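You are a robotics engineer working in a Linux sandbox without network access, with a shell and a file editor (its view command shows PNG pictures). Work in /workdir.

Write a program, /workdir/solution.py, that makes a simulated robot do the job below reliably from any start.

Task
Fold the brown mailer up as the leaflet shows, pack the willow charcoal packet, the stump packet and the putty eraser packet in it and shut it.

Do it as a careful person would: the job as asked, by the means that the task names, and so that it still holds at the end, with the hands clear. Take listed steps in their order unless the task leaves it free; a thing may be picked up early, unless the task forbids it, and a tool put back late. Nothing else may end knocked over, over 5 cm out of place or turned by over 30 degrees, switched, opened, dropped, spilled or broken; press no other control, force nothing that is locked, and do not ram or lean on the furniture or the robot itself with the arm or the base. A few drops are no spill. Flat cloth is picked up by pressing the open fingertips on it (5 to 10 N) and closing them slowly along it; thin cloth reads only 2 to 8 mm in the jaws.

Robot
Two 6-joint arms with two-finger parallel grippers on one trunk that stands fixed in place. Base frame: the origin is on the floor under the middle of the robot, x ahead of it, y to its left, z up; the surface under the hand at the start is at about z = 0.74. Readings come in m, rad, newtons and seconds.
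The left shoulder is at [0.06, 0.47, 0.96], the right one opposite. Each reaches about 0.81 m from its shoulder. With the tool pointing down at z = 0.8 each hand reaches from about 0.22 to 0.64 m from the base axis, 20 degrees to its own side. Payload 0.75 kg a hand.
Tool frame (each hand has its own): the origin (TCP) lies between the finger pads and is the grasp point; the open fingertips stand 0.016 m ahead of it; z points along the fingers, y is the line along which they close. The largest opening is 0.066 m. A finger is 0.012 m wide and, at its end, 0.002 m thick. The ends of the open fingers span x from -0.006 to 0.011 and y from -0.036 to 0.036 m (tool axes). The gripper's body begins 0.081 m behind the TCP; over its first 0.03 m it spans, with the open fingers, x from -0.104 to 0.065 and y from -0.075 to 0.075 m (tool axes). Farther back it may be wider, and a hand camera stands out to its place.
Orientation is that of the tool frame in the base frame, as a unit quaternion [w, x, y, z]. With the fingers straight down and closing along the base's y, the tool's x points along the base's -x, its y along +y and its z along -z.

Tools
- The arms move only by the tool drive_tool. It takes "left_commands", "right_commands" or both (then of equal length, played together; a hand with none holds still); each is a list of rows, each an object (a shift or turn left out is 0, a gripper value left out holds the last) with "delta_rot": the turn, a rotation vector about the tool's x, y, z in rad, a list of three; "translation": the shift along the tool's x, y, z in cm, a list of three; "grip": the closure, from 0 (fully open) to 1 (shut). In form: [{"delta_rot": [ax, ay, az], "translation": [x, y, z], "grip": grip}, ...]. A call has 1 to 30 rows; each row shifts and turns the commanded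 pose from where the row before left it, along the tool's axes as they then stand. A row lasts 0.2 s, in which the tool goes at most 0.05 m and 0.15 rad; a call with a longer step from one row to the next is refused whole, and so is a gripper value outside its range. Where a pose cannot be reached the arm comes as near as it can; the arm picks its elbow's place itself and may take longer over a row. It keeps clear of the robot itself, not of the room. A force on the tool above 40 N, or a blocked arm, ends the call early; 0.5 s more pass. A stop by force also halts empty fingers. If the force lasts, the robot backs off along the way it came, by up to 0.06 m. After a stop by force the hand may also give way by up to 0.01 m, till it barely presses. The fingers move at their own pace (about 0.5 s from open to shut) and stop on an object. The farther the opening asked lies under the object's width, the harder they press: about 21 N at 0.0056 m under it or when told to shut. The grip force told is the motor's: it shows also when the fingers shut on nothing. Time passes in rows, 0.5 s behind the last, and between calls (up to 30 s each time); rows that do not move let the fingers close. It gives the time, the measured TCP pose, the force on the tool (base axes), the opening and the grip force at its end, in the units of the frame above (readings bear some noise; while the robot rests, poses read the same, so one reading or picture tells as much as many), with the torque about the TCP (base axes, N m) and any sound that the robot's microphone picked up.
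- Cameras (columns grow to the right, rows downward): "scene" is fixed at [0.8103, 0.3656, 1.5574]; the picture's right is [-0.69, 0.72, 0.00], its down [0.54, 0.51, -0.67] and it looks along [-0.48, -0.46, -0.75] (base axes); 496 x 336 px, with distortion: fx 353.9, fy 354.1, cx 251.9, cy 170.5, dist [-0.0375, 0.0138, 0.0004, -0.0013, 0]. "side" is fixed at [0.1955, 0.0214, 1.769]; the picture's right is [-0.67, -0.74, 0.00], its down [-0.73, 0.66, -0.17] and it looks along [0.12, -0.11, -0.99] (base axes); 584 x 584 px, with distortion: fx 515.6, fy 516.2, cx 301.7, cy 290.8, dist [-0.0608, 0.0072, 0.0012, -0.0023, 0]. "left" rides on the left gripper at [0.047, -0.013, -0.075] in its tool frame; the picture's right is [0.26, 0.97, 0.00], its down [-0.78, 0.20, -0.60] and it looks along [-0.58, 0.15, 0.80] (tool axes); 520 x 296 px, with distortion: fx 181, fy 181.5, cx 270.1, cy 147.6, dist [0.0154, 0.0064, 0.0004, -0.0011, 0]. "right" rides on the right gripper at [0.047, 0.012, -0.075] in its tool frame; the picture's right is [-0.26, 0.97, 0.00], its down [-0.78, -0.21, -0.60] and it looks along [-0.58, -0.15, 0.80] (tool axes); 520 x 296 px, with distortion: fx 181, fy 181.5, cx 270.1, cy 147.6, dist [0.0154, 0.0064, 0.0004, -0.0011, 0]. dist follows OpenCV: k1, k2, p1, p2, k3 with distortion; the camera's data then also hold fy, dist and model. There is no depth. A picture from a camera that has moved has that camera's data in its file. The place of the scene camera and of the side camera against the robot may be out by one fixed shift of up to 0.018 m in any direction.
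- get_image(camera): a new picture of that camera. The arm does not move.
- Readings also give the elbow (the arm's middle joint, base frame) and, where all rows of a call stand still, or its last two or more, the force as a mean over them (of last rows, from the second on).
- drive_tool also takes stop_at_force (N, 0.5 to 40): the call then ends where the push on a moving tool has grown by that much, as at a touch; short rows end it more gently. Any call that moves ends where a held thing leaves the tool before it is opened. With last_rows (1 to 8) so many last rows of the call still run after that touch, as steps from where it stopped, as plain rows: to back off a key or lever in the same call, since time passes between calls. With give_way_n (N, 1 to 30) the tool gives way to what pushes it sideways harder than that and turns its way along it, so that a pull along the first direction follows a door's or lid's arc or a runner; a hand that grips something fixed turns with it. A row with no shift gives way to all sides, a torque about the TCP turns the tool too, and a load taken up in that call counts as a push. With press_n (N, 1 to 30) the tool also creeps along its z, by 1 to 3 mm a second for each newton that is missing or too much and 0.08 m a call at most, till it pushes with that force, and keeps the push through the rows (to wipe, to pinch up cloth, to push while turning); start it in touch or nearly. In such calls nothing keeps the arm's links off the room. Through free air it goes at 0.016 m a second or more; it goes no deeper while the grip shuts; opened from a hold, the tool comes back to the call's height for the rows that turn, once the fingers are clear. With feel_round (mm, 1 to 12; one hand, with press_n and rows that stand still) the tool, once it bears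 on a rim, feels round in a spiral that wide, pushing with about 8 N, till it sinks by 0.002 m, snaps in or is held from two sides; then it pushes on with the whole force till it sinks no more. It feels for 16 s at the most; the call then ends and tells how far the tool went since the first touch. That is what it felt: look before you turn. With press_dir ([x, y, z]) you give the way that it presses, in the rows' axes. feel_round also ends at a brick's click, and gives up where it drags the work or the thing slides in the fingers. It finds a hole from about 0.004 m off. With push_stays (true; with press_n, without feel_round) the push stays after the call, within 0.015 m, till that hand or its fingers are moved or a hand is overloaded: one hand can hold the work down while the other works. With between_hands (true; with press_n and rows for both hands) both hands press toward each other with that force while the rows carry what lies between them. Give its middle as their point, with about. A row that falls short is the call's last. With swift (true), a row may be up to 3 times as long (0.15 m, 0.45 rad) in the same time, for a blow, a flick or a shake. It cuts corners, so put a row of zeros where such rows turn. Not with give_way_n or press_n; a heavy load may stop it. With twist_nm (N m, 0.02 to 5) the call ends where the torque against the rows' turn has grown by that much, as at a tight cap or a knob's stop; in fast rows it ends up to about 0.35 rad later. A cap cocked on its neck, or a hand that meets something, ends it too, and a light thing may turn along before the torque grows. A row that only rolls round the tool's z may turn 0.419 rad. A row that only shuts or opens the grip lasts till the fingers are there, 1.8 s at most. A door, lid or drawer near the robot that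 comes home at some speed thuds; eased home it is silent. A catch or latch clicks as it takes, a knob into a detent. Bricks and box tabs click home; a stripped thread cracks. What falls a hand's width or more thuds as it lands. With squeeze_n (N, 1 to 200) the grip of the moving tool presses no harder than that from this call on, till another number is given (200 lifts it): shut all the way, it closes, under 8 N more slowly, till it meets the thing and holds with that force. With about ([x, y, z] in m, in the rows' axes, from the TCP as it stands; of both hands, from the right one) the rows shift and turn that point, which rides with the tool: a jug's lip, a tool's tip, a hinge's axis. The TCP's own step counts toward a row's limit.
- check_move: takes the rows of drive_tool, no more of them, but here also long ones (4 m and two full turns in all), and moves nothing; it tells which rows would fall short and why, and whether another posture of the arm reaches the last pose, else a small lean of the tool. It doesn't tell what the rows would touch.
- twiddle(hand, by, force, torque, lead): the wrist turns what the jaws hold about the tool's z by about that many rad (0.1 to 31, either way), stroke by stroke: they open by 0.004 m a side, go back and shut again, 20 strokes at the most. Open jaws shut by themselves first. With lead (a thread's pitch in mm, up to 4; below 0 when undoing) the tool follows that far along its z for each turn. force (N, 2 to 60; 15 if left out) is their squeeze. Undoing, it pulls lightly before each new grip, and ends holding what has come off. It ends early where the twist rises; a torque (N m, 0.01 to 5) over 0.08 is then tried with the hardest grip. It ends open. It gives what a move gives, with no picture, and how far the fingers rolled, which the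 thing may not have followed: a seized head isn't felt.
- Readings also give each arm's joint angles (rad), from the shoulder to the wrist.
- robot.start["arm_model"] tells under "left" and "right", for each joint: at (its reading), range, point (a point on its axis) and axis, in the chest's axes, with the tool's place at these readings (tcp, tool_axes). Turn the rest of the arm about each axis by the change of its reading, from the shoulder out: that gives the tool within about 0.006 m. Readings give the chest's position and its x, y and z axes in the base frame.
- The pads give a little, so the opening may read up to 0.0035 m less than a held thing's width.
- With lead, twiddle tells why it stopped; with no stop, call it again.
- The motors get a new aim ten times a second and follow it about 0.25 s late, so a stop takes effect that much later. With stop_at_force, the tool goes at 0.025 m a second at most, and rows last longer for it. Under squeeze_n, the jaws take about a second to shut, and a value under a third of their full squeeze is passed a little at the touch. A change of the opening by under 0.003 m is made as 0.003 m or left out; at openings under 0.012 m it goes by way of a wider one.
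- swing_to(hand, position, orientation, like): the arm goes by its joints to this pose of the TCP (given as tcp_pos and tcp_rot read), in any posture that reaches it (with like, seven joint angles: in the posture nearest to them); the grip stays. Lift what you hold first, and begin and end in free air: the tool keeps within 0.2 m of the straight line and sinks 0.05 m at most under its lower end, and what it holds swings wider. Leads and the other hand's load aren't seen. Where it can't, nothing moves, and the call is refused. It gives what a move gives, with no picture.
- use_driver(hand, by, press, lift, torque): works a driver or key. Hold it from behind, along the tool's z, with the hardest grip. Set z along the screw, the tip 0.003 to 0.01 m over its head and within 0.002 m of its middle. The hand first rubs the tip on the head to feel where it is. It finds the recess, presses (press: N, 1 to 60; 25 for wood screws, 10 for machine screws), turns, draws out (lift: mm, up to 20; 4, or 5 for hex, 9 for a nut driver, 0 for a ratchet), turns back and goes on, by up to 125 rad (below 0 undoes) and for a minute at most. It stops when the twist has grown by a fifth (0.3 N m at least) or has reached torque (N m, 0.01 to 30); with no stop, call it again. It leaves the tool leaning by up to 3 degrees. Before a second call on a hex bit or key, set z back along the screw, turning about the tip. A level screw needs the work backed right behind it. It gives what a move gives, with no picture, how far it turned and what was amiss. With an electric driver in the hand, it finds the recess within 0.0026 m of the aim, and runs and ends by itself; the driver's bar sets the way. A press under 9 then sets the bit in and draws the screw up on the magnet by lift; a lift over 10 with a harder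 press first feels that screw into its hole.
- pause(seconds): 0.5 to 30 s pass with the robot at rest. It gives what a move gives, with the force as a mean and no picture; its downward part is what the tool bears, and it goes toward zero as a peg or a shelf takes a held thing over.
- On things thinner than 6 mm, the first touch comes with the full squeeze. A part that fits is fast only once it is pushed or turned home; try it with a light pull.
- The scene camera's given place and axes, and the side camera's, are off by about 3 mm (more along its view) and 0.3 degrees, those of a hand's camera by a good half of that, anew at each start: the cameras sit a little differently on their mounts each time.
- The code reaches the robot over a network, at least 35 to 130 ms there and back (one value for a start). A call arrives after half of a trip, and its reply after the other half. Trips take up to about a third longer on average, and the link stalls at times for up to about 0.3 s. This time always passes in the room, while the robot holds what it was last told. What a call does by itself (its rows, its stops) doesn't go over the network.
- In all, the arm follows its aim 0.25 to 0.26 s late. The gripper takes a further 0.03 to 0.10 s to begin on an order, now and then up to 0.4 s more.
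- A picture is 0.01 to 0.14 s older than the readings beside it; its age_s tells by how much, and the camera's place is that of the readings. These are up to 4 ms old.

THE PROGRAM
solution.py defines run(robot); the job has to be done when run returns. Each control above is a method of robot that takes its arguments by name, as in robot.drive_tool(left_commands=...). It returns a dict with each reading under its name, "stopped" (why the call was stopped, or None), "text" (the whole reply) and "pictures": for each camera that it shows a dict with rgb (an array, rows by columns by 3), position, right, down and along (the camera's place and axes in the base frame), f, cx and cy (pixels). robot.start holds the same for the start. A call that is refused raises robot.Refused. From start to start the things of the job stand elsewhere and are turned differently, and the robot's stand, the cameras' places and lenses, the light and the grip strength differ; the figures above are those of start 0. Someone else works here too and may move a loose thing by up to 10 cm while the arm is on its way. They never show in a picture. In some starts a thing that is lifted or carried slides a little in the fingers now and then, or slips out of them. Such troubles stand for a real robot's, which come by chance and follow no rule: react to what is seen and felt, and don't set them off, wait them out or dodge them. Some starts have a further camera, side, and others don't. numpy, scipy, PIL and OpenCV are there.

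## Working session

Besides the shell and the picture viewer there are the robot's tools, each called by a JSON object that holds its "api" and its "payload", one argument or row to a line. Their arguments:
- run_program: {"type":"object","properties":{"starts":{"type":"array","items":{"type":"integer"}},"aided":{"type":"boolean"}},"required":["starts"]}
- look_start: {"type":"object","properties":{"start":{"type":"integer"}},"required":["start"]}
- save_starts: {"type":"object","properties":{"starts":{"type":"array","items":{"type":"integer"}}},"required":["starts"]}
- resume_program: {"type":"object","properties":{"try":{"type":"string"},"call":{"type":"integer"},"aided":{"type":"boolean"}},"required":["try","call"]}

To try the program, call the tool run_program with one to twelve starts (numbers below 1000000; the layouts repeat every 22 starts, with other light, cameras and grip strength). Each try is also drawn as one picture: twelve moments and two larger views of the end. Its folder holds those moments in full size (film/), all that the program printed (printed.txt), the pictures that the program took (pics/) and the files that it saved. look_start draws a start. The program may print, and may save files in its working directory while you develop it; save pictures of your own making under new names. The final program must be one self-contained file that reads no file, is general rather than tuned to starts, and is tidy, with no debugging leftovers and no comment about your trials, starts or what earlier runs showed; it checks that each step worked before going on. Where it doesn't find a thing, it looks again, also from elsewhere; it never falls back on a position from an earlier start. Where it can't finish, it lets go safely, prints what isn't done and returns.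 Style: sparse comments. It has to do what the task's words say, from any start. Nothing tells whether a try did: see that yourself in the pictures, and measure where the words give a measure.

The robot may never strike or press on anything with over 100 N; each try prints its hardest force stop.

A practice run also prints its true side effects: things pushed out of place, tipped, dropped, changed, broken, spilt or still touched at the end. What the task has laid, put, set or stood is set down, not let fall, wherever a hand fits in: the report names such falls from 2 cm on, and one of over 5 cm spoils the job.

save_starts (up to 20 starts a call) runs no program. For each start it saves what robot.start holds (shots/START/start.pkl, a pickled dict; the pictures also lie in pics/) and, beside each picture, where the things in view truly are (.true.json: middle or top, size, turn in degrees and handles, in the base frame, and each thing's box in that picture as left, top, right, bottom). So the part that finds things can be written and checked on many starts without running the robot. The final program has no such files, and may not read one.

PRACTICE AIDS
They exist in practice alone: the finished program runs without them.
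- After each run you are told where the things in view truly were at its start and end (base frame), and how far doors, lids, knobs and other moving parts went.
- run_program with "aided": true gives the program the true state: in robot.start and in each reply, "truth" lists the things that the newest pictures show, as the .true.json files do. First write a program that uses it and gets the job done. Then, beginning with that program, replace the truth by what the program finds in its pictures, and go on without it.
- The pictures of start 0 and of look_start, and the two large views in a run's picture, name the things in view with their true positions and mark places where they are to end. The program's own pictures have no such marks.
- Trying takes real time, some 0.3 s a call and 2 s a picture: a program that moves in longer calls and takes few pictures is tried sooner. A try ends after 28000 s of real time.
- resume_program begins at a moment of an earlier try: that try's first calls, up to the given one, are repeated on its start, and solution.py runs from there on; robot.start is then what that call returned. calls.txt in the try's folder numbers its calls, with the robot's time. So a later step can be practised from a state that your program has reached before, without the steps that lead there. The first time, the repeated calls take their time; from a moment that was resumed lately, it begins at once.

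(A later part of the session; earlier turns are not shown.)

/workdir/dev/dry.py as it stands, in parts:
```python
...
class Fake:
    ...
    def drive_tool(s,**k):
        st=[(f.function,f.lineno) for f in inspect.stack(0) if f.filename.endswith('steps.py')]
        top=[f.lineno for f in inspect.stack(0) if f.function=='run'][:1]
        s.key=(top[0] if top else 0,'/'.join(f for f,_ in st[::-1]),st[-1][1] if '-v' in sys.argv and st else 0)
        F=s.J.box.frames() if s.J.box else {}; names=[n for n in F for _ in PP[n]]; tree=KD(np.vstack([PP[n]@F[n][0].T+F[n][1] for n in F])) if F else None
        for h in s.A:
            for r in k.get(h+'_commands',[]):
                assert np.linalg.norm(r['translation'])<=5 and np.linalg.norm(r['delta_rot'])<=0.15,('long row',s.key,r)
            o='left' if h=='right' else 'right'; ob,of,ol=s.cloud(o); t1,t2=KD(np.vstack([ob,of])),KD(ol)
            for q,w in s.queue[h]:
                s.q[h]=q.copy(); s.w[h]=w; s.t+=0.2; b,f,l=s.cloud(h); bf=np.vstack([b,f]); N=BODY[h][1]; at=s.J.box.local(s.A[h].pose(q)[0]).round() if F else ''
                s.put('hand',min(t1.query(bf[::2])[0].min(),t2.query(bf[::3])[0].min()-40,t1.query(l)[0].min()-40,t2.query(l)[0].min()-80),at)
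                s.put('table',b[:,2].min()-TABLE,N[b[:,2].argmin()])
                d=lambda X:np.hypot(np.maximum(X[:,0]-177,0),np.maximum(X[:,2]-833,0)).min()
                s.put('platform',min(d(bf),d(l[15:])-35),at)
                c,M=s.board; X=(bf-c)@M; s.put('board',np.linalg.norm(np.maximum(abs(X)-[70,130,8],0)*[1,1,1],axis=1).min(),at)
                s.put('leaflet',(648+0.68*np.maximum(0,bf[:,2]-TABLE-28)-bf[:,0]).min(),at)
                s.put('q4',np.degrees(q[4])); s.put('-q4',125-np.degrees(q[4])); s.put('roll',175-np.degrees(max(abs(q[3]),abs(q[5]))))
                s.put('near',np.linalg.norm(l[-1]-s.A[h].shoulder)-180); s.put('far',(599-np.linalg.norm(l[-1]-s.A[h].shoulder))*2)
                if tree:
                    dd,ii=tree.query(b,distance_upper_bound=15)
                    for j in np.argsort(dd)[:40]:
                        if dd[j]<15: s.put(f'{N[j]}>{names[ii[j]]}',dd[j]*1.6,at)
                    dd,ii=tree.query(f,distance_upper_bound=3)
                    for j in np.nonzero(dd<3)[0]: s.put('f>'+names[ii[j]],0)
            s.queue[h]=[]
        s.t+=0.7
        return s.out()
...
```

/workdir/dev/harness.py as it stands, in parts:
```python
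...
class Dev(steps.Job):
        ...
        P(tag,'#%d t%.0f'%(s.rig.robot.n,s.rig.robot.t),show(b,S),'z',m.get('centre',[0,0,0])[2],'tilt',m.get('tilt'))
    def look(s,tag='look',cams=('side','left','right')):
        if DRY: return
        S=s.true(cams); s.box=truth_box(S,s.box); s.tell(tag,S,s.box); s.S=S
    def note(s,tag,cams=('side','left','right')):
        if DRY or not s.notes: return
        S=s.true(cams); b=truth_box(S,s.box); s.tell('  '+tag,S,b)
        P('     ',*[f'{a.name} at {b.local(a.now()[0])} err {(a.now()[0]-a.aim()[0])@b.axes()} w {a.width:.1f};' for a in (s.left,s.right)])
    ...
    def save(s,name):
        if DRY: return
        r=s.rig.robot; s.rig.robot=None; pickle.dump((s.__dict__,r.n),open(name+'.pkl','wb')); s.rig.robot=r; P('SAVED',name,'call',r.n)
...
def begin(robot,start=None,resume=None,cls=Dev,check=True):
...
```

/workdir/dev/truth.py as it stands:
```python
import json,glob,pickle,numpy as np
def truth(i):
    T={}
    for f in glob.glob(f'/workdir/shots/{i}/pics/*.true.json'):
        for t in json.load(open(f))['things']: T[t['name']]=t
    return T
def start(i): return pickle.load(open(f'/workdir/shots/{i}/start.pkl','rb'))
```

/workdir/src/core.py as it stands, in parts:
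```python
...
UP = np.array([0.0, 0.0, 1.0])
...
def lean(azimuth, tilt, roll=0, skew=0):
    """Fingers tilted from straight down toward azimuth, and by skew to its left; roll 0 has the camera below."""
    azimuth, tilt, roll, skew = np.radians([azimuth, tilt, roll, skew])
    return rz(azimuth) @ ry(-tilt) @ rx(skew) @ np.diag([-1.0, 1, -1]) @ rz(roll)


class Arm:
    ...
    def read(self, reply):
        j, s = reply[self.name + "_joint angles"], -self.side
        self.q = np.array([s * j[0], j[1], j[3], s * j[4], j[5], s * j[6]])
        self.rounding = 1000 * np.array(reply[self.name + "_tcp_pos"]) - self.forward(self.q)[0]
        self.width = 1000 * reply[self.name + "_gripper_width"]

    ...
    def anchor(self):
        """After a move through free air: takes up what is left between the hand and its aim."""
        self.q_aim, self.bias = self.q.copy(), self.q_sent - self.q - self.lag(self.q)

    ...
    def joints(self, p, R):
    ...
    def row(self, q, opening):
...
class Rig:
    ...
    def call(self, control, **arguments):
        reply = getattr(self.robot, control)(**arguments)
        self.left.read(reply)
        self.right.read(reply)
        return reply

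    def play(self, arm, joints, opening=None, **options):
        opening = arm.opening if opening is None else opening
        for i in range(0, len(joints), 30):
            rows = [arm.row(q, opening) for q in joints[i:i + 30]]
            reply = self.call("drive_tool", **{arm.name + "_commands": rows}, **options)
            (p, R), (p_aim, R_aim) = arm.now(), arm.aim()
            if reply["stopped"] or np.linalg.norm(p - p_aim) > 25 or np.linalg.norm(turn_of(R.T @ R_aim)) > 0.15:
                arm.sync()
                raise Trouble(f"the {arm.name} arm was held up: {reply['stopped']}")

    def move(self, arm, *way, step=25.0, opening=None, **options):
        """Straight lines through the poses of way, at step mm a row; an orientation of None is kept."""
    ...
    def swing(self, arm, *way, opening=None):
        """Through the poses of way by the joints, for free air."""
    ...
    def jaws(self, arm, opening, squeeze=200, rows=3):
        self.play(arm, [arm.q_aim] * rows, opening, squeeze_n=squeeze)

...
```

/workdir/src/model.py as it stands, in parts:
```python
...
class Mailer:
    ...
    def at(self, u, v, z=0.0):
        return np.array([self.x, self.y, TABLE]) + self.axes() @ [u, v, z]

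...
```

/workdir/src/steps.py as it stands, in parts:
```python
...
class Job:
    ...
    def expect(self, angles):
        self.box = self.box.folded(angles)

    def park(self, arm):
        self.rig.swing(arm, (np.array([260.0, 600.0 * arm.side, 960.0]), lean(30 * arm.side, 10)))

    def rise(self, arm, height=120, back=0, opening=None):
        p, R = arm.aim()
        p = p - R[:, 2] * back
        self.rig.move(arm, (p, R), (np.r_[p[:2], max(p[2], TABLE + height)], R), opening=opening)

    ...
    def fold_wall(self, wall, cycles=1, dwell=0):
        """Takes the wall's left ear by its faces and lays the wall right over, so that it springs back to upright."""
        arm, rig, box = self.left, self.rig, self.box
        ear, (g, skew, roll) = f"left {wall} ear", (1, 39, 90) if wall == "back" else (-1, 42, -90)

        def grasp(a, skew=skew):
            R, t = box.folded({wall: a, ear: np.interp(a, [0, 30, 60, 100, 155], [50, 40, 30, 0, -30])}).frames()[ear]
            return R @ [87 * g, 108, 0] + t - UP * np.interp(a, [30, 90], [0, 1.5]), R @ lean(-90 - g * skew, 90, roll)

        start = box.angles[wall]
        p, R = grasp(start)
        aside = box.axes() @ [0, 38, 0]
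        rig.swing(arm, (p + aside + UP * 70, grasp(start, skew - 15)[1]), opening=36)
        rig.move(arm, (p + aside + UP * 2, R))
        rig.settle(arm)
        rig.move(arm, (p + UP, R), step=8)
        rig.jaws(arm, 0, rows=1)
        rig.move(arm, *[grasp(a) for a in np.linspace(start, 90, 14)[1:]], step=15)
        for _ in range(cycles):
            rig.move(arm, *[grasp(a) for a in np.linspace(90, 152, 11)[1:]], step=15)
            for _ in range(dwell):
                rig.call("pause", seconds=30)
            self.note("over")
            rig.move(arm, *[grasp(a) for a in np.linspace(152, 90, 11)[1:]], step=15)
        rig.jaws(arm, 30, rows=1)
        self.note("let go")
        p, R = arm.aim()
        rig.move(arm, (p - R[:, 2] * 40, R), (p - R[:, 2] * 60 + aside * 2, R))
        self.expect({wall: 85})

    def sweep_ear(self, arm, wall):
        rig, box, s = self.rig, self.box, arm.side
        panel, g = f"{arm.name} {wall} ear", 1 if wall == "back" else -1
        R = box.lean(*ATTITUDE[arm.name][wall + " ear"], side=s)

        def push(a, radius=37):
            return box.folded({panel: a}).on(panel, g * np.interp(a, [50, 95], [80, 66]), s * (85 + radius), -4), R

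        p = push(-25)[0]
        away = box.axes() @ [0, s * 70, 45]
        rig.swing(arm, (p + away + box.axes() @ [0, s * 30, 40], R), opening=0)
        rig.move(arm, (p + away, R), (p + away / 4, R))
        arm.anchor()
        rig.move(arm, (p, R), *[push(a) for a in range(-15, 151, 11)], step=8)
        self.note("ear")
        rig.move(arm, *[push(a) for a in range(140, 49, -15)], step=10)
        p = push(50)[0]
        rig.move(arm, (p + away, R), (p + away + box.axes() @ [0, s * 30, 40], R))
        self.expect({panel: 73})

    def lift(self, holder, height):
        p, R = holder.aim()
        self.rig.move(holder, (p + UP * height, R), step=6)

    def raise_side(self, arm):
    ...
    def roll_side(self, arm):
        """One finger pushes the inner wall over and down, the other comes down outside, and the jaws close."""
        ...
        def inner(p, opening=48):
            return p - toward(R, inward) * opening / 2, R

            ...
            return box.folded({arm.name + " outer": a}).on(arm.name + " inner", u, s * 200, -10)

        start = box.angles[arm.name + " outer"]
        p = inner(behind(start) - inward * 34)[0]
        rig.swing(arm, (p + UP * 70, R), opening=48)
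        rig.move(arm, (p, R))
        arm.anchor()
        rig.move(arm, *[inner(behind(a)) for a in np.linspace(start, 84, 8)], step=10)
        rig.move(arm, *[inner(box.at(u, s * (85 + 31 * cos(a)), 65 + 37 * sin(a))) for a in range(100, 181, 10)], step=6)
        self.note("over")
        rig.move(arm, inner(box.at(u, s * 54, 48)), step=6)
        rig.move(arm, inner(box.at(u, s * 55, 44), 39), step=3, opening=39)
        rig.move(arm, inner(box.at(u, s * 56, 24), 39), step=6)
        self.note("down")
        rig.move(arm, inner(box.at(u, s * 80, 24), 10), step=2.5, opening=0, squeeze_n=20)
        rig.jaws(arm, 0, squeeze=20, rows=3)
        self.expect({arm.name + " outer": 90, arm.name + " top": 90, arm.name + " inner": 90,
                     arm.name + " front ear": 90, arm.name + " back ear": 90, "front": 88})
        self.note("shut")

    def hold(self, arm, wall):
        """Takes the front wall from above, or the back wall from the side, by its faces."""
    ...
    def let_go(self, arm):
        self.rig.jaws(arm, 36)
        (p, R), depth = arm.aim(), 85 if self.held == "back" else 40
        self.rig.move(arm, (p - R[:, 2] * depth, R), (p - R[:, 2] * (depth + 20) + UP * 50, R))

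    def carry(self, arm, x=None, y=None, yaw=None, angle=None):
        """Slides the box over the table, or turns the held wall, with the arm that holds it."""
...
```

{"api": "resume_program", "payload": {
  "try": "048_start6",
  "call": 275,
  "aided": true
}}

```text
start 6: the program ran to its end; ended at 411 s after 45 calls; force stops 0; side effects: mailer back is still touched; mailer right back ear is still touched; picture: runs/049_start6/film.png
truly, at the start (base frame, m): brown mailer middle [0.311, 0.045, 0.741], turned -90.0 degrees; willow charcoal packet middle [0.506, -0.397, 0.766], turned -151.0 degrees; brown mailer inside top [0.315, 0.045, 0.743], turned -90.0 degrees; stump packet middle [0.464, -0.323, 0.766], turned -151.0 degrees; putty eraser packet middle [0.422, -0.249, 0.766], turned -151.0 degrees; brown mailer front wall middle [0.229, 0.045, 0.741], turned to 0.0 degrees (shut 90.0, open 0.0); brown mailer right front ear middle [0.23, -0.063, 0.741], turned to -0.0 degrees (shut 90.0, open 0.0); brown mailer right outer wall middle [0.311, -0.075, 0.741], turned to -0.0 degrees (shut 90.0, open 0.0); brown mailer right wall top middle [0.311, -0.11, 0.741], turned to -0.0 degrees (shut 90.0, open 0.0); brown mailer back wall middle [0.395, 0.044, 0.741], turned to -0.0 degrees (shut 90.0, open 0.0); brown mailer right back ear middle [0.393, -0.063, 0.741], turned to 0.0 degrees (shut 90.0, open 0.0); brown mailer right inner wall middle [0.311, -0.144, 0.741], turned to -0.0 degrees (shut 90.0, open 0.0); brown mailer left front ear middle [0.23, 0.152, 0.741], turned to -0.0 degrees (shut 90.0, open 0.0); brown mailer left outer wall middle [0.311, 0.165, 0.741], turned to -0.0 degrees (shut 90.0, open 0.0); brown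 mailer left back ear middle [0.393, 0.152, 0.741], turned to 0.0 degrees (shut 90.0, open 0.0); brown mailer lid middle [0.476, 0.044, 0.741], turned to -0.0 degrees (shut 90.0, open 0.0)
truly, at the end (base frame, m): brown mailer middle [0.383, 0.143, 0.744], turned -88.0 degrees; willow charcoal packet middle [0.506, -0.397, 0.766], turned -151.0 degrees; brown mailer inside top [0.387, 0.143, 0.746], turned -88.0 degrees; stump packet middle [0.464, -0.323, 0.766], turned -151.0 degrees; putty eraser packet middle [0.422, -0.249, 0.766], turned -151.0 degrees; brown mailer right back ear middle [0.44, 0.037, 0.777], turned to -6.6 degrees (shut 90.0, open 0.0); brown mailer right lid wing middle [0.439, 0.044, 0.86], turned to 0.6 degrees (shut 90.0, open 0.0); brown mailer left inner wall middle [0.376, 0.243, 0.811], turned to 73.4 degrees (shut 90.0, open 0.0); brown mailer right outer wall middle [0.386, 0.023, 0.745], turned to 0.6 degrees (shut 90.0, open 0.0); brown mailer back wall middle [0.435, 0.145, 0.779], turned to 86.1 degrees (shut 90.0, open 0.0); brown mailer left lid wing middle [0.433, 0.244, 0.86], turned to 0.7 degrees (shut 90.0, open 0.0); brown mailer left front ear middle [0.342, 0.231, 0.777], turned to 79.1 degrees (shut 90.0, open 0.0); brown mailer left wall top middle [0.376, 0.271, 0.797], turned to 34.4 degrees (shut 90.0, open 0.0); brown mailer lid middle [0.436, 0.144, 0.86], turned to -0.3 degrees (shut 90.0, open 0.0); brown mailer right wall top middle [0.387, -0.012, 0.745], turned to 0.2 degrees (shut 90.0, open 0.0); brown mailer left outer wall middle [0.378, 0.251, 0.769], turned to 51.1 degrees (shut 90.0, open 0.0)
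truly, parts that move: brown mailer front wall turns from 90 (shut) to 0 (open) degrees: 0 at the start, 0 to 90.5 on the way, 82.4 at the end; brown mailer right front ear turns from 90 (shut) to 0 (open) degrees: -0 at the start, -3.4 to -0 on the way, -3.4 at the end; brown mailer right outer wall turns from 90 (shut) to 0 (open) degrees: -0 at the start, -0 to 0.8 on the way, 0.6 at the end; brown mailer right wall top turns from 90 (shut) to 0 (open) degrees: -0 at the start, -0 to 0.2 on the way, 0.2 at the end; brown mailer back wall turns from 90 (shut) to 0 (open) degrees: -0 at the start, -0 to 86.1 on the way, 86.1 at the end; brown mailer right back ear turns from 90 (shut) to 0 (open) degrees: 0 at the start, -10.8 to 0 on the way, -6.6 at the end; brown mailer right inner wall turns from 90 (shut) to 0 (open) degrees: -0 at the start, -0 to 0.1 on the way, 0.1 at the end; brown mailer left front ear turns from 90 (shut) to 0 (open) degrees: -0 at the start, -0 to 90 on the way, 79.1 at the end
```

```bash
cd /workdir; cat $(ls -d runs/*_start* | tail -1)/log.txt | cut -c1-200
```

```text
look #282 t392 (385 159 6.3) front=89 back=75 Lfe=90 Lbe=90 Louter=90 Ltop=56 Linner=122 Rfe=-3 Rbe=-11? z 0.743 tilt 0
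look #287 t394 (383 143 1.4) front=89 back=75 Lfe=90 Lbe=90 Louter=90 Ltop=56 Linner=122 Rfe=-3 Rbe=-11? z 0.741 tilt 0
look #298 t401 (384 142 1.8) front=89 back=76 Lfe=90 Lbe=90 Louter=90 Ltop=57 Linner=122 Rfe=-3? Rbe=-7 z 0.742 tilt 0
SAVED j call 298
  upright #305 t405 (380 141 0.3) front=86 back=77 Lfe=90 Lbe=90 Louter=90 Ltop=53 Linner=122 Rfe=-3? Rbe=-6 z 0.745 tilt 3
      left at [-17.7  85.   22.1] err [ 2.1  0.5 -1.9] w 12.5; right at [ 59.7 -66.   50.1] err [3.  0.8 5.1] w 3.1;
SAVED k call 305
  squeezed #310 t407 (380 141 0.4) front=86 back=77 Lfe=90 Lbe=90 Louter=90 Ltop=57 Linner=122 Rfe=-3? Rbe=-6 z 0.745 tilt 4
      left at [-17.4  86.8  21.8] err [ 2.4  2.2 -2.2] w 8.6; right at [ 59.3 -66.1  50.4] err [3.1 0.7 5.4] w 2.7;
  open #315 t408 (383 143 0.9) front=82 back=86 Lfe=89 Lbe=89 Louter=89 Ltop=48 Linner=113 Rfe=-3? Rbe=-7 z 0.744 tilt 3
      left at [-19.3  82.4  22.2] err [ 2.  -0.2 -1.8] w 30.4; right at [ 53.1 -66.4  50.3] err [-0.3  3.1  5.4] w 2.0;
look #320 t410 (381 143 1.9) front=89? back=86 Lfe=79 Lbe=90? Louter=51 Ltop=34 Linner=73 Rfe=-3? Rbe=-7 z 0.744 tilt 3
```

```bash
cd /workdir
cat > solution.py <<'E'
import sys; sys.path.insert(0,'/workdir/dev')
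from harness import *
def run(robot):
    J=begin(robot,resume='045_start6/e'); L,R=J.left,J.right
    J.park(L); J.hold(R,'front'); J.look()
    J.carry(R,392,155,-2,79); J.look()
    J.sweep_ear(L,'front'); J.look()
    J.carry(R,385,148,-1,88); J.look()
    J.let_go(R); J.look(); J.save('f')
    J.hold(R,'back'); J.look()
    J.sweep_ear(L,'back'); J.look(); J.save('g')
    J.raise_side(L); J.look()
    J.carry(R,angle=91); J.lift(R,-2); J.look(); J.save('h')
    J.roll_side(L); J.look(); J.save('i')
    J.rig.jaws(L,30); J.note('open'); J.rise(L,back=70); J.look()
E
python3 dev/dry.py 6
```

```text
5 hold  |  | touches front
6 carry  | q4 13  | touches front
7 sweep_ear  |  | touches left front ear
8 carry  | q4 16  | touches front
10 hold  | table 17 cam; lump>right wing 18 [ 61. -70.  44.] | touches back,right back ear,right wing
11 sweep_ear  | table 15 rail; rail>left inner 19 [33. 55. 20.] | touches left back ear,left front ear
12 raise_side/lift  | table 17 cam; lump>right wing 18 [ 61. -70.  44.] | touches back,lid,right wing,right back ear
12 raise_side  |  | touches left inner
13 carry  | table 17 cam; lump>right wing 18 [ 53. -70.  45.] | touches back,right back ear,right wing
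13 lift  | table 16 cam; lump>right wing 17 [ 51. -70.  43.] | touches back,right back ear
14 roll_side  | roll 11  | touches left inner,left front ear
time 107
```

{"api": "resume_program", "payload": {
  "try": "045_start6",
  "call": 177,
  "aided": true
}}

```text
start 6: the program ran to its end; ended at 335 s after 148 calls; force stops 0; side effects: mailer back is still touched; picture: runs/050_start6/film.png
truly, at the start (base frame, m): brown mailer middle [0.311, 0.045, 0.741], turned -90.0 degrees; willow charcoal packet middle [0.506, -0.397, 0.766], turned -151.0 degrees; brown mailer inside top [0.315, 0.045, 0.743], turned -90.0 degrees; stump packet middle [0.464, -0.323, 0.766], turned -151.0 degrees; putty eraser packet middle [0.422, -0.249, 0.766], turned -151.0 degrees; brown mailer front wall middle [0.229, 0.045, 0.741], turned to 0.0 degrees (shut 90.0, open 0.0); brown mailer right front ear middle [0.23, -0.063, 0.741], turned to -0.0 degrees (shut 90.0, open 0.0); brown mailer right outer wall middle [0.311, -0.075, 0.741], turned to -0.0 degrees (shut 90.0, open 0.0); brown mailer right wall top middle [0.311, -0.11, 0.741], turned to -0.0 degrees (shut 90.0, open 0.0); brown mailer back wall middle [0.395, 0.044, 0.741], turned to -0.0 degrees (shut 90.0, open 0.0); brown mailer right back ear middle [0.393, -0.063, 0.741], turned to 0.0 degrees (shut 90.0, open 0.0); brown mailer right inner wall middle [0.311, -0.144, 0.741], turned to -0.0 degrees (shut 90.0, open 0.0); brown mailer left front ear middle [0.23, 0.152, 0.741], turned to -0.0 degrees (shut 90.0, open 0.0); brown mailer left outer wall middle [0.311, 0.165, 0.741], turned to -0.0 degrees (shut 90.0, open 0.0); brown mailer left back ear middle [0.393, 0.152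, 0.741], turned to 0.0 degrees (shut 90.0, open 0.0); brown mailer lid middle [0.476, 0.044, 0.741], turned to -0.0 degrees (shut 90.0, open 0.0)
truly, at the end (base frame, m): brown mailer middle [0.389, 0.149, 0.742], turned -91.0 degrees; willow charcoal packet middle [0.506, -0.397, 0.766], turned -151.0 degrees; brown mailer inside top [0.393, 0.149, 0.744], turned -91.0 degrees; stump packet middle [0.464, -0.323, 0.766], turned -151.0 degrees; putty eraser packet middle [0.422, -0.249, 0.766], turned -151.0 degrees; brown mailer right back ear middle [0.44, 0.041, 0.771], turned to -3.9 degrees (shut 90.0, open 0.0); brown mailer right lid wing middle [0.437, 0.048, 0.854], turned to 0.7 degrees (shut 90.0, open 0.0); brown mailer left inner wall middle [0.39, 0.25, 0.814], turned to 60.6 degrees (shut 90.0, open 0.0); brown mailer right outer wall middle [0.387, 0.029, 0.742], turned to 0.5 degrees (shut 90.0, open 0.0); brown mailer back wall middle [0.44, 0.148, 0.774], turned to 91.1 degrees (shut 90.0, open 0.0); brown mailer left lid wing middle [0.44, 0.248, 0.856], turned to -1.5 degrees (shut 90.0, open 0.0); brown mailer left front ear middle [0.356, 0.239, 0.776], turned to 78.9 degrees (shut 90.0, open 0.0); brown mailer left wall top middle [0.391, 0.277, 0.795], turned to 38.4 degrees (shut 90.0, open 0.0); brown mailer right wall top middle [0.387, -0.006, 0.742], turned to -0.0 degrees (shut 90.0, open 0.0); brown mailer lid middle [0.438, 0.148, 0.855], turned to -0.2 degrees (shut 90.0, open 0.0); brown mailer left outer wall middle [0.391, 0.257, 0.767], turned to 50.8 degrees (shut 90.0, open 0.0)
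truly, parts that move: brown mailer front wall turns from 90 (shut) to 0 (open) degrees: 0 at the start, 0 to 88.8 on the way, 80.8 at the end; brown mailer right front ear turns from 90 (shut) to 0 (open) degrees: -0 at the start, -10 to -0 on the way, -9.9 at the end; brown mailer right outer wall turns from 90 (shut) to 0 (open) degrees: -0 at the start, -0 to 0.5 on the way, 0.5 at the end; brown mailer right wall top turns from 90 (shut) to 0 (open) degrees: -0 at the start, -0.1 to -0 on the way, -0 at the end; brown mailer back wall turns from 90 (shut) to 0 (open) degrees: -0 at the start, -0 to 91.7 on the way, 91.1 at the end; brown mailer right back ear turns from 90 (shut) to 0 (open) degrees: 0 at the start, -4.1 to 0 on the way, -3.9 at the end; brown mailer right inner wall turns from 90 (shut) to 0 (open) degrees: -0 at the start, -0.3 to -0 on the way, -0.3 at the end; brown mailer left front ear turns from 90 (shut) to 0 (open) degrees: -0 at the start, -0 to 149.3 on the way, 78.9 at the end
```

```bash
cd /workdir; cat $(ls -d runs/*_start* | tail -1)/log.txt | cut -c1-200
```

```text
look #190 t234 (383 174 -3.3) front=87 back=77 Lfe=3 Lbe=3? Rfe=-10 Rbe=-4 z 0.741 tilt 0
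look #195 t236 (390 156 -1.8) front=80 back=77 Lfe=3 Lbe=3? Rfe=-10 Rbe=-4 z 0.742 tilt 0
  ear #204 t248 (390 156 -1.7) front=79 back=77 Lfe=149 Lbe=3 Rfe=-10 Rbe=-4 z 0.743 tilt 1
      left at [-28.2  55.7  20.6] err [3.5 0.5 1. ] w 0.0; right at [-60.1 -41.5  47.6] err [-2.6  1.1  1.9] w 2.3;
look #211 t253 (390 156 -1.4) front=78 back=77 Lfe=78 Lbe=3? Rfe=-10 Rbe=-4 z 0.743 tilt 1
look #216 t254 (387 148 -0.8) front=89 back=77 Lfe=78 Lbe=3? Rfe=-10 Rbe=-4 z 0.742 tilt 0
look #223 t258 (387 147 -0.9) front=88 back=77? Lfe=78 Lbe=3? Rfe=-10 Rbe=-4 z 0.741 tilt 0
SAVED f call 223
look #234 t265 (388 148 -1.1) front=87 back=77 Lfe=78? Lbe=3? Rfe=-10 Rbe=-4 z 0.742 tilt 0
  ear #243 t273 (391 146 -0.8) front=87 back=78 Lfe=78 Lbe=147 Rfe=-10? Rbe=-4 z 0.742 tilt 0
      left at [29.5 58.5 19.3] err [-1.1  1.6 -1.1] w 0.0; right at [ 59.1 -69.8  43.2] err [ 1.3 -1.1 -1.1] w 2.0;
look #250 t278 (391 146 -0.9) front=87 back=78 Lfe=78? Lbe=73? Rfe=-10 Rbe=-4 z 0.742 tilt 0
SAVED g call 250
    before #260 (388 147 -1.2) front=87? back=72 Lfe=78? Lbe=73? Rfe=-10 Rbe=-4 tips [-22.3 240.    7.5] [-21.9 206.7  37.1] w 44.5 err [1.  1.4 0.6] F [-7.4, 0.5, 6.3] 0.1
    hooked #266 (390 145 -0.8) front=87? back=77 Lfe=77 Lbe=76 Louter=7 Ltop=4 Linner=3 Rfe=-10? Rbe=-4 tips [-22.4 204.9   9.2] [-22.4 171.7  38.9] w 44.5 err [1.2 2.3 0.6] F [8.3, 1.6, -8.1] 0.2
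  side up #271 t299 (390 145 -0.4) front=87? back=77 Lfe=90 Lbe=73? Louter=90 Ltop=10 Linner=8 Rfe=-10? Rbe=-4 z 0.742 tilt 1
      left at [-21.4  61.5 123.1] err [ 2.   1.6 -2.1] w 44.5; right at [ 59.4 -70.   44.5] err [ 0.8 -1.8  0.3] w 2.0;
look #278 t304 (390 146 -0.6) front=87? back=77 Lfe=78? Lbe=73? Louter=42? Rfe=-10 Rbe=-4 z 0.742 tilt 1
look #285 t306 (391 147 -1.3) front=87? back=91 Lfe=78? Lbe=73? Louter=42? Rfe=-10 Rbe=-4 z 0.742 tilt 0
SAVED h call 285
  over #296 t323 (397 143 -1.3) front=80 back=91 Lfe=90 Lbe=90 Lwing=-2 Louter=90 Ltop=65 Linner=35 Rfe=-10? Rbe=-4 z 0.741 tilt 0
      left at [-19.4  82.6  64.5] err [ 1.   0.7 -0.5] w 48.4; right at [ 49.4 -69.6  44. ] err [ 8.2 -3.6  1.2] w 2.0;
  down #305 t327 (395 147 -2.2) front=80 back=91 Lfe=90 Lbe=90 Louter=90 Ltop=67 Linner=83 Rfe=-10? Rbe=-4 z 0.741 tilt 0
      left at [-22.6  75.2  22.3] err [-3.5 -0.1 -1.7] w 38.6; right at [ 49.3 -69.8  43.9] err [ 4.3 -0.9  1.1] w 2.0;
  shut #312 t330 (395 147 -1.9) front=81 back=91 Lfe=90 Lbe=90 Louter=90 Ltop=68 Linner=112 Rfe=-10? Rbe=-4 z 0.742 tilt 0
      left at [-21.6  86.9  22.3] err [-2.4  1.5 -1.7] w 8.2; right at [ 49.  -69.8  44. ] err [ 4.9 -1.   1.3] w 2.0;
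look #315 t330 (395 147 -1.9) front=81 back=91 Lfe=90 Lbe=90 Louter=90 Ltop=68 Linner=112 Rfe=-10? Rbe=-4 z 0.742 tilt 0
SAVED i call 315
  open #320 t332 (395 147 -1.8) front=81 back=91 Lfe=89 Lbe=89 Louter=89 Ltop=63 Linner=101 Rfe=-10? Rbe=-4 z 0.742 tilt 0
      left at [-21.7  85.3  22.9] err [-2.9  0.1 -1.1] w 30.4; right at [ 48.9 -69.9  44. ] err [ 4.5 -0.8  1.3] w 2.0;
look #325 t334 (389 149 -0.8) front=81? back=91 Lfe=79 Lbe=90? Louter=51 Ltop=38 Linner=61 Rfe=-10? Rbe=-4 z 0.742 tilt 0
```

```bash
cd /workdir
sed -i "s/cams=('side','left','right')/cams=('side','left','right','scene')/" dev/harness.py
python3 - <<'E'
s=open('src/steps.py').read()
s=s.replace('''        rig.move(arm, *[inner(box.at(u, s * (85 + 31''','''        self.note("84")
        rig.move(arm, *[inner(box.at(u, s * (85 + 31''')
open('src/steps.py','w').write(s)
E
cat > solution.py <<'E'
import sys; sys.path.insert(0,'/workdir/dev')
from harness import *
def run(robot):
    J=begin(robot,resume='050_start6/h'); L,R=J.left,J.right; rig=J.rig
    J.look(); b=J.box; M=b.lean(0,0,0)
    rig.swing(L,(b.at(-80,40,140),M),opening=0); rig.move(L,(b.at(-80,40,55),M)); L.anchor()
    rig.move(L,(b.at(-55,40,55),M),step=4); J.note('nudged'); rig.move(L,(b.at(-70,40,55),M),step=4); J.rise(L,200); J.look(); J.save('h')
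    J.roll_side(L); J.save('i')
    J.rig.jaws(L,30); J.note('open')
E
python3 dev/dry.py 6
```

```text
6   | lump>tuck 4 [-73.  77. 126.] | touches 
7   | lump>tuck 0 [-66.  40.  55.]; lump>lid 2 [-66.  40.  55.] | touches front
7 rise  | lump>tuck 6 [-70.  40.  55.] | touches 
8 roll_side  | roll 10  | touches left inner,left front ear
time 33
```

```bash
cd /workdir; sed -i 's/M=b.lean(0,0,0)/M=b.lean(-90,0,90,11)/; s/b.at(-55,40,55)/b.at(-58,40,55)/' solution.py; python3 dev/dry.py 6
```

```text
7   |  | touches front
8 roll_side  | roll 10  | touches left inner,left front ear
time 33
```

{"api": "resume_program", "payload": {
  "try": "050_start6",
  "call": 285,
  "aided": true
}}

```text
start 6: the program ran to its end; ended at 343 s after 62 calls; force stops 0; side effects: mailer back is still touched; mailer left inner is still touched; picture: runs/051_start6/film.png
truly, at the start (base frame, m): brown mailer middle [0.311, 0.045, 0.741], turned -90.0 degrees; willow charcoal packet middle [0.506, -0.397, 0.766], turned -151.0 degrees; brown mailer inside top [0.315, 0.045, 0.743], turned -90.0 degrees; stump packet middle [0.464, -0.323, 0.766], turned -151.0 degrees; putty eraser packet middle [0.422, -0.249, 0.766], turned -151.0 degrees; brown mailer front wall middle [0.229, 0.045, 0.741], turned to 0.0 degrees (shut 90.0, open 0.0); brown mailer right front ear middle [0.23, -0.063, 0.741], turned to -0.0 degrees (shut 90.0, open 0.0); brown mailer right outer wall middle [0.311, -0.075, 0.741], turned to -0.0 degrees (shut 90.0, open 0.0); brown mailer right wall top middle [0.311, -0.11, 0.741], turned to -0.0 degrees (shut 90.0, open 0.0); brown mailer back wall middle [0.395, 0.044, 0.741], turned to -0.0 degrees (shut 90.0, open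 0.0); brown mailer right back ear middle [0.393, -0.063, 0.741], turned to 0.0 degrees (shut 90.0, open 0.0); brown mailer right inner wall middle [0.311, -0.144, 0.741], turned to -0.0 degrees (shut 90.0, open 0.0); brown mailer left front ear middle [0.23, 0.152, 0.741], turned to -0.0 degrees (shut 90.0, open 0.0); brown mailer left outer wall middle [0.311, 0.165, 0.741], turned to -0.0 degrees (shut 90.0, open 0.0); brown mailer left back ear middle [0.393, 0.152, 0.741], turned to 0.0 degrees (shut 90.0, open 0.0); brown mailer lid middle [0.476, 0.044, 0.741], turned to -0.0 degrees (shut 90.0, open 0.0)
truly, at the end (base frame, m): brown mailer middle [0.395, 0.147, 0.742], turned -92.0 degrees; willow charcoal packet middle [0.506, -0.397, 0.766], turned -151.0 degrees; brown mailer inside top [0.399, 0.146, 0.743], turned -92.0 degrees; stump packet middle [0.464, -0.323, 0.766], turned -151.0 degrees; putty eraser packet middle [0.422, -0.249, 0.766], turned -151.0 degrees; brown mailer left front ear middle [0.364, 0.233, 0.775], turned to 89.2 degrees (shut 90.0, open 0.0); brown mailer left outer wall middle [0.398, 0.235, 0.773], turned to 89.1 degrees (shut 90.0, open 0.0); brown mailer left inner wall middle [0.398, 0.222, 0.778], turned to 99.3 degrees (shut 90.0, open 0.0); brown mailer right back ear middle [0.444, 0.037, 0.772], turned to -4.1 degrees (shut 90.0, open 0.0); brown mailer left wall top middle [0.398, 0.233, 0.806], turned to 66.7 degrees (shut 90.0, open 0.0); brown mailer left back ear middle [0.426, 0.231, 0.771], turned to 89.4 degrees (shut 90.0, open 0.0); brown mailer right lid wing middle [0.441, 0.045, 0.854], turned to 0.7 degrees (shut 90.0, open 0.0); brown mailer right outer wall middle [0.391, 0.027, 0.742], turned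 to 0.2 degrees (shut 90.0, open 0.0); brown mailer back wall middle [0.446, 0.145, 0.773], turned to 91.3 degrees (shut 90.0, open 0.0); brown mailer front wall middle [0.339, 0.148, 0.772], turned to 81.3 degrees (shut 90.0, open 0.0); brown mailer right wall top middle [0.39, -0.008, 0.742], turned to -0.1 degrees (shut 90.0, open 0.0)
truly, parts that move: brown mailer front wall turns from 90 (shut) to 0 (open) degrees: 0 at the start, 0 to 88.8 on the way, 81.3 at the end; brown mailer right front ear turns from 90 (shut) to 0 (open) degrees: -0 at the start, -10 to -0 on the way, -9.9 at the end; brown mailer right outer wall turns from 90 (shut) to 0 (open) degrees: -0 at the start, -0 to 0.5 on the way, 0.2 at the end; brown mailer right wall top turns from 90 (shut) to 0 (open) degrees: -0 at the start, -0.1 to -0 on the way, -0.1 at the end; brown mailer back wall turns from 90 (shut) to 0 (open) degrees: -0 at the start, -0 to 91.8 on the way, 91.3 at the end; brown mailer right back ear turns from 90 (shut) to 0 (open) degrees: 0 at the start, -4.1 to 0 on the way, -4.1 at the end; brown mailer right inner wall turns from 90 (shut) to 0 (open) degrees: -0 at the start, -0.3 to -0 on the way, -0.3 at the end; brown mailer left front ear turns from 90 (shut) to 0 (open) degrees: -0 at the start, -0 to 149.3 on the way, 89.2 at the end
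```

```bash
cd /workdir; cat $(ls -d runs/*_start* | tail -1)/log.txt | cut -c1-200
```

```text
look #289 t0 (391 147 -1.4) front=87? back=91 Lfe=78? Lbe=73? Louter=42? Rfe=-10 Rbe=-4 z 0.742 tilt 0
  nudged #299 t317 (393 148 -2.1) front=85 back=92 Lfe=79 Lbe=86 Louter=37 Rfe=-10 Rbe=-4 z 0.742 tilt 0
      left at [-63.3  39.1  53.9] err [-2.3  0.8 -1.1] w 0.0; right at [ 49.  -70.2  44.2] err [ 2.8 -0.2  1.4] w 2.0;
look #307 t320 (393 148 -1.7) front=86 back=91 Lfe=78? Lbe=73? Louter=42? Rfe=-10 Rbe=-4 z 0.741 tilt 0
SAVED h call 307
  84 #317 t328 (399 143 -1.4) front=86? back=92 Lfe=86 Lbe=73? Louter=74 Ltop=13 Linner=11 Rfe=-10? Rbe=-4 z 0.741 tilt 0
      left at [-19.3 136.8 110.7] err [ 0.2  0.2 -1.3] w 47.6; right at [ 48.9 -69.9  43.7] err [ 9.1 -4.3  0.9] w 2.0;
  over #323 t333 (398 143 -1.4) front=81 back=91 Lfe=90 Lbe=90 Lwing=-2 Louter=90 Ltop=66 Linner=36 Rfe=-10? Rbe=-4 z 0.741 tilt 0
      left at [-18.8  81.9  63.9] err [ 0.7 -0.5 -1.1] w 47.2; right at [ 49.  -69.7  43.7] err [ 8.9 -3.9  1. ] w 2.0;
  down #333 t338 (396 146 -2.2) front=81 back=91 Lfe=89 Lbe=89 Louter=88 Ltop=78 Linner=72 Rfe=-10? Rbe=-4 z 0.741 tilt 0
      left at [-20.3  74.   21.4] err [-2.1 -2.7 -2.6] w 38.6; right at [ 49.3 -69.6  43.8] err [ 5.9 -1.5  1.1] w 2.0;
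  shut #341 t341 (395 146 -1.9) front=81 back=91 Lfe=90 Lbe=90 Louter=90 Ltop=69 Linner=111 Rfe=-10? Rbe=-4 z 0.742 tilt 0
      left at [-20.2  86.9  20.3] err [-3.3  0.9 -3.7] w 8.6; right at [ 49.5 -69.8  43.8] err [ 5.6 -1.1  1.1] w 2.0;
SAVED i call 341
  open #347 t343 (395 147 -1.9) front=81 back=91 Lfe=89 Lbe=89 Louter=89 Ltop=67 Linner=99 Rfe=-10? Rbe=-4 z 0.742 tilt 0
      left at [-20.3  86.3  21.2] err [-3.5  0.5 -2.8] w 30.4; right at [ 49.2 -69.7  44. ] err [ 5.1 -0.9  1.3] w 2.0;
```

```bash
cd /workdir; ls runs/051_start6/pics | grep png | tail -8; python3 - <<'E'
from PIL import Image
import glob
f=sorted(glob.glob('runs/051_start6/pics/*left.png'))[-3:]
ims=[Image.open(x).resize((1040,592),Image.LANCZOS) for x in f[:2]]
o=Image.new('RGB',(1040,1184)); [o.paste(m,(0,592*i)) for i,m in enumerate(ims)]; o.save('v/a.png')
E
```

```text
376_side.png
377_left.png
378_right.png
379_scene.png
382_side.png
383_left.png
384_right.png
385_scene.png
```

View /workdir/v/a.png

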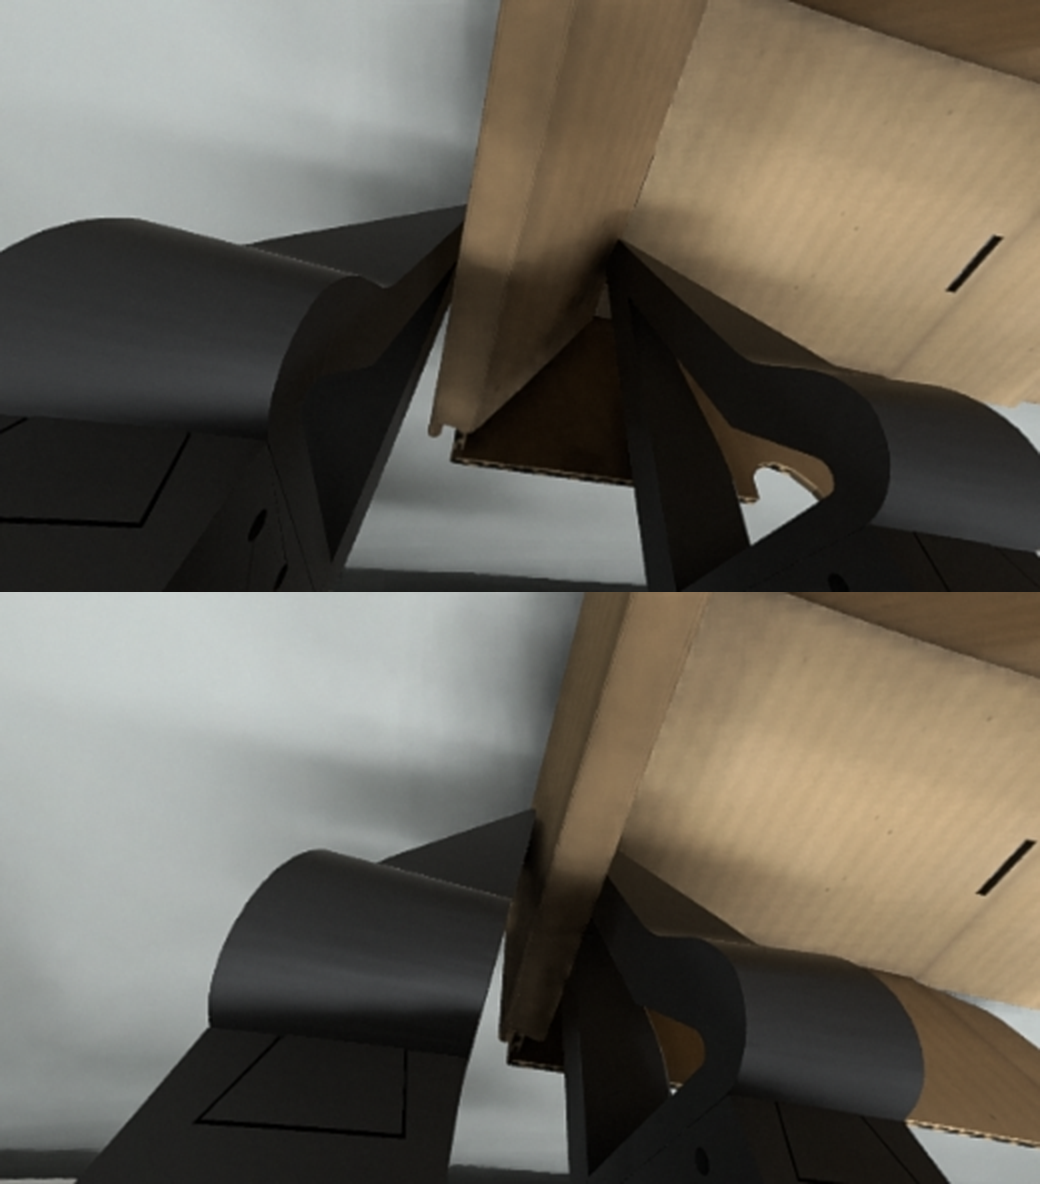

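```bash
cd /workdir
python3 - <<'E'
s=open('src/core.py').read()
s=s.replace('''        opening = arm.opening if opening is None else opening
        for i in range(0, len(joints), 30):
            rows = [arm.row(q, opening) for q in joints[i:i + 30]]
''','''        openings = np.broadcast_to(arm.opening if opening is None else opening, len(joints))
        for i in range(0, len(joints), 30):
            rows = [arm.row(q, w) for q, w in zip(joints[i:i + 30], openings[i:])]
''')
open('src/core.py','w').write(s)
s=open('src/steps.py').read()
i=s.index('        rig.move(arm, inner(box.at(u, s * 54, 48)), step=6)'); j=s.index('        self.expect({arm.name + " outer": 90, arm.name + " top"')
s=s[:i]+'''        rig.move(arm, inner(box.at(u, s * 54, 50)), step=6)
        self.note("down")
        gaps = np.array([42, 38, 34, 30, 26, 22, 18, 14, 10, 10, 10])
        heights = [48, 46, 44, 41, 37, 33, 29, 25, 21, 17, 13]
        rig.play(arm, [arm.joints(*inner(box.at(u, s * (90 - w), z), w)) for w, z in zip(gaps, heights)], gaps)
'''+s[j:]
s=s.replace('        self.note("84")\n','').replace('        self.note("over")\n        rig.move(arm, inner(box.at(u, s * 54, 50','        rig.move(arm, inner(box.at(u, s * 54, 50')
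open('src/steps.py','w').write(s)
E
sed -i 's/s.w\[h\]=w; s.t+=0.2/s.w[h]=float(w); s.t+=0.2/' dev/dry.py
cat > solution.py <<'E'
import sys; sys.path.insert(0,'/workdir/dev')
from harness import *
def run(robot):
    J=begin(robot,resume='051_start6/h'); L,R=J.left,J.right; rig=J.rig
    J.roll_side(L); J.save('i')
    rig.jaws(L,0,squeeze=8); J.note('squeezed')
    J.rig.jaws(L,30); J.note('open'); J.rise(L,back=70); J.look()
E
python3 dev/dry.py 6
```

```text
5 roll_side  | roll 9  | touches left inner,left front ear
6   |  | touches left front ear,left inner,left outer,left top
time 20
```

{"api": "resume_program", "payload": {
  "try": "051_start6",
  "call": 307,
  "aided": true
}}

```text
start 6: the program crashed; ended at 338 s after 16 calls; force stops 0; side effects: mailer back is still touched; mailer left side is still touched; mailer left inner is still touched; picture: runs/052_start6/film.png
truly, at the start (base frame, m): brown mailer middle [0.311, 0.045, 0.741], turned -90.0 degrees; willow charcoal packet middle [0.506, -0.397, 0.766], turned -151.0 degrees; brown mailer inside top [0.315, 0.045, 0.743], turned -90.0 degrees; stump packet middle [0.464, -0.323, 0.766], turned -151.0 degrees; putty eraser packet middle [0.422, -0.249, 0.766], turned -151.0 degrees; brown mailer front wall middle [0.229, 0.045, 0.741], turned to 0.0 degrees (shut 90.0, open 0.0); brown mailer right front ear middle [0.23, -0.063, 0.741], turned to -0.0 degrees (shut 90.0, open 0.0); brown mailer right outer wall middle [0.311, -0.075, 0.741], turned to -0.0 degrees (shut 90.0, open 0.0); brown mailer right wall top middle [0.311, -0.11, 0.741], turned to -0.0 degrees (shut 90.0, open 0.0); brown mailer back wall middle [0.395, 0.044, 0.741], turned to -0.0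 degrees (shut 90.0, open 0.0); brown mailer right back ear middle [0.393, -0.063, 0.741], turned to 0.0 degrees (shut 90.0, open 0.0); brown mailer right inner wall middle [0.311, -0.144, 0.741], turned to -0.0 degrees (shut 90.0, open 0.0); brown mailer left front ear middle [0.23, 0.152, 0.741], turned to -0.0 degrees (shut 90.0, open 0.0); brown mailer left outer wall middle [0.311, 0.165, 0.741], turned to -0.0 degrees (shut 90.0, open 0.0); brown mailer left back ear middle [0.393, 0.152, 0.741], turned to 0.0 degrees (shut 90.0, open 0.0); brown mailer lid middle [0.476, 0.044, 0.741], turned to -0.0 degrees (shut 90.0, open 0.0)
truly, at the end (base frame, m): brown mailer middle [0.398, 0.145, 0.741], turned -92.0 degrees; willow charcoal packet middle [0.506, -0.397, 0.766], turned -151.0 degrees; brown mailer inside top [0.402, 0.145, 0.743], turned -92.0 degrees; stump packet middle [0.464, -0.323, 0.766], turned -151.0 degrees; putty eraser packet middle [0.422, -0.249, 0.766], turned -151.0 degrees; brown mailer left front ear middle [0.367, 0.231, 0.775], turned to 89.5 degrees (shut 90.0, open 0.0); brown mailer left outer wall middle [0.401, 0.233, 0.773], turned to 90.0 degrees (shut 90.0, open 0.0); brown mailer left inner wall middle [0.401, 0.227, 0.776], turned to 111.4 degrees (shut 90.0, open 0.0); brown mailer right back ear middle [0.446, 0.035, 0.772], turned to -4.1 degrees (shut 90.0, open 0.0); brown mailer left wall top middle [0.401, 0.23, 0.806], turned to 68.6 degrees (shut 90.0, open 0.0); brown mailer left back ear middle [0.429, 0.229, 0.771], turned to 89.5 degrees (shut 90.0, open 0.0); brown mailer right lid wing middle [0.443, 0.043, 0.854], turned to 0.7 degrees (shut 90.0, open 0.0); brown mailer right outer wall middle [0.394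, 0.025, 0.742], turned to 0.2 degrees (shut 90.0, open 0.0); brown mailer back wall middle [0.449, 0.143, 0.773], turned to 91.3 degrees (shut 90.0, open 0.0); brown mailer front wall middle [0.342, 0.147, 0.772], turned to 81.4 degrees (shut 90.0, open 0.0); brown mailer right wall top middle [0.392, -0.01, 0.742], turned to -0.1 degrees (shut 90.0, open 0.0)
truly, parts that move: brown mailer front wall turns from 90 (shut) to 0 (open) degrees: 0 at the start, 0 to 85.8 on the way, 81.4 at the end; brown mailer right front ear turns from 90 (shut) to 0 (open) degrees: -0 at the start, -10 to -0 on the way, -9.9 at the end; brown mailer right outer wall turns from 90 (shut) to 0 (open) degrees: -0 at the start, -0 to 0.3 on the way, 0.2 at the end; brown mailer right wall top turns from 90 (shut) to 0 (open) degrees: -0 at the start, -0.1 to -0 on the way, -0.1 at the end; brown mailer back wall turns from 90 (shut) to 0 (open) degrees: -0 at the start, -0 to 91.8 on the way, 91.3 at the end; brown mailer right back ear turns from 90 (shut) to 0 (open) degrees: 0 at the start, -4.1 to 0 on the way, -4.1 at the end; brown mailer right inner wall turns from 90 (shut) to 0 (open) degrees: -0 at the start, -0.3 to -0 on the way, -0.3 at the end; brown mailer left front ear turns from 90 (shut) to 0 (open) degrees: -0 at the start, -0 to 89.8 on the way, 89.5 at the end
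Traceback (most recent call last):
  File "solution.py", line 5, in run
    J.roll_side(L); J.save('i')
    ~~~~~~~~~~~^^^
  File "/workdir/src/steps.py", line 213, in roll_side
    rig.play(arm, [arm.joints(*inner(box.at(u, s * (90 - w), z), w)) for w, z in zip(gaps, heights)], gaps)
    ~~~~~~~~^^^^^^^^^^^^^^^^^^^^^^^^^^^^^^^^^^^^^^^^^^^^^^^^^^^^^^^^^^^^^^^^^^^^^^^^^^^^^^^^^^^^^^^^^^^^^^^
  File "/workdir/src/core.py", line 168, in play
    raise Trouble(f"the {arm.name} arm was held up: {reply['stopped']}")
core.Trouble: the left arm was held up: stopped in row 11 (left hand): the held thing left the tool; the commanded pose is now the measured one
```

```bash
cd /workdir; cat $(ls -d runs/*_start* | tail -1)/log.txt | cut -c1-200
```

```text
  down #321 t334 (397 145 -2.1) front=81 back=91 Lfe=89 Lbe=89 Louter=90 Ltop=71 Linner=54 Rfe=-10? Rbe=-4 z 0.741 tilt 0
      left at [-20.9  77.8  49. ] err [-1.6 -2.5 -1. ] w 47.6; right at [ 49.4 -69.7  43.9] err [ 7.3 -2.6  1.2] w 2.0;
  call 323 ['stopped in row 11 (left hand): the held thing left the tool; the commanded pose is now the measured one']
```

```bash
cd /workdir
python3 - <<'E'
s=open('src/steps.py').read()
s=s.replace('def sweep_ear(self, arm, wall):','def sweep_ear(self, arm, wall, dwell=0):')
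s=s.replace('''        self.note("ear")
''','''        for _ in range(dwell):
            rig.call("pause", seconds=30)
        self.note("ear")
''')
s=s.replace('''        gaps = np.array([42, 38, 34, 30, 26, 22, 18, 14, 10, 10, 10])
        heights = [48, 46, 44, 41, 37, 33, 29, 25, 21, 17, 13]''','''        gaps = np.array([42, 38, 34, 30, 26, 22, 18, 14, 10, 10, 10])
        heights = [48, 46, 44, 41, 37, 33, 29, 24, 20, 19, 19]''')
open('src/steps.py','w').write(s)
E
cat > solution.py <<'E'
import sys; sys.path.insert(0,'/workdir/dev')
from harness import *
def run(robot):
    J=begin(robot,resume='045_start6/e'); L,R=J.left,J.right
    J.park(L); J.hold(R,'front'); J.look()
    J.carry(R,392,155,-2,79)
    J.sweep_ear(L,'front',3); J.look()
    J.carry(R,385,148,-1,89)
    J.let_go(R); J.look(); J.save('f')
    J.hold(R,'back')
    J.sweep_ear(L,'back'); J.look(); J.save('g')
    J.raise_side(L); J.look()
    J.carry(R,angle=89); J.lift(R,-2); J.look(); J.save('h')
    J.roll_side(L); J.save('i')
    J.rig.jaws(L,0,squeeze=8); J.note('squeezed')
    J.rig.jaws(L,30); J.note('open'); J.rise(L,back=70); J.look()
E
python3 dev/dry.py 6 | tail -3
```

```text
14 roll_side  | roll 11  | touches left inner,left front ear
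15   |  | touches left front ear,left inner,left outer,left top
time 106
```

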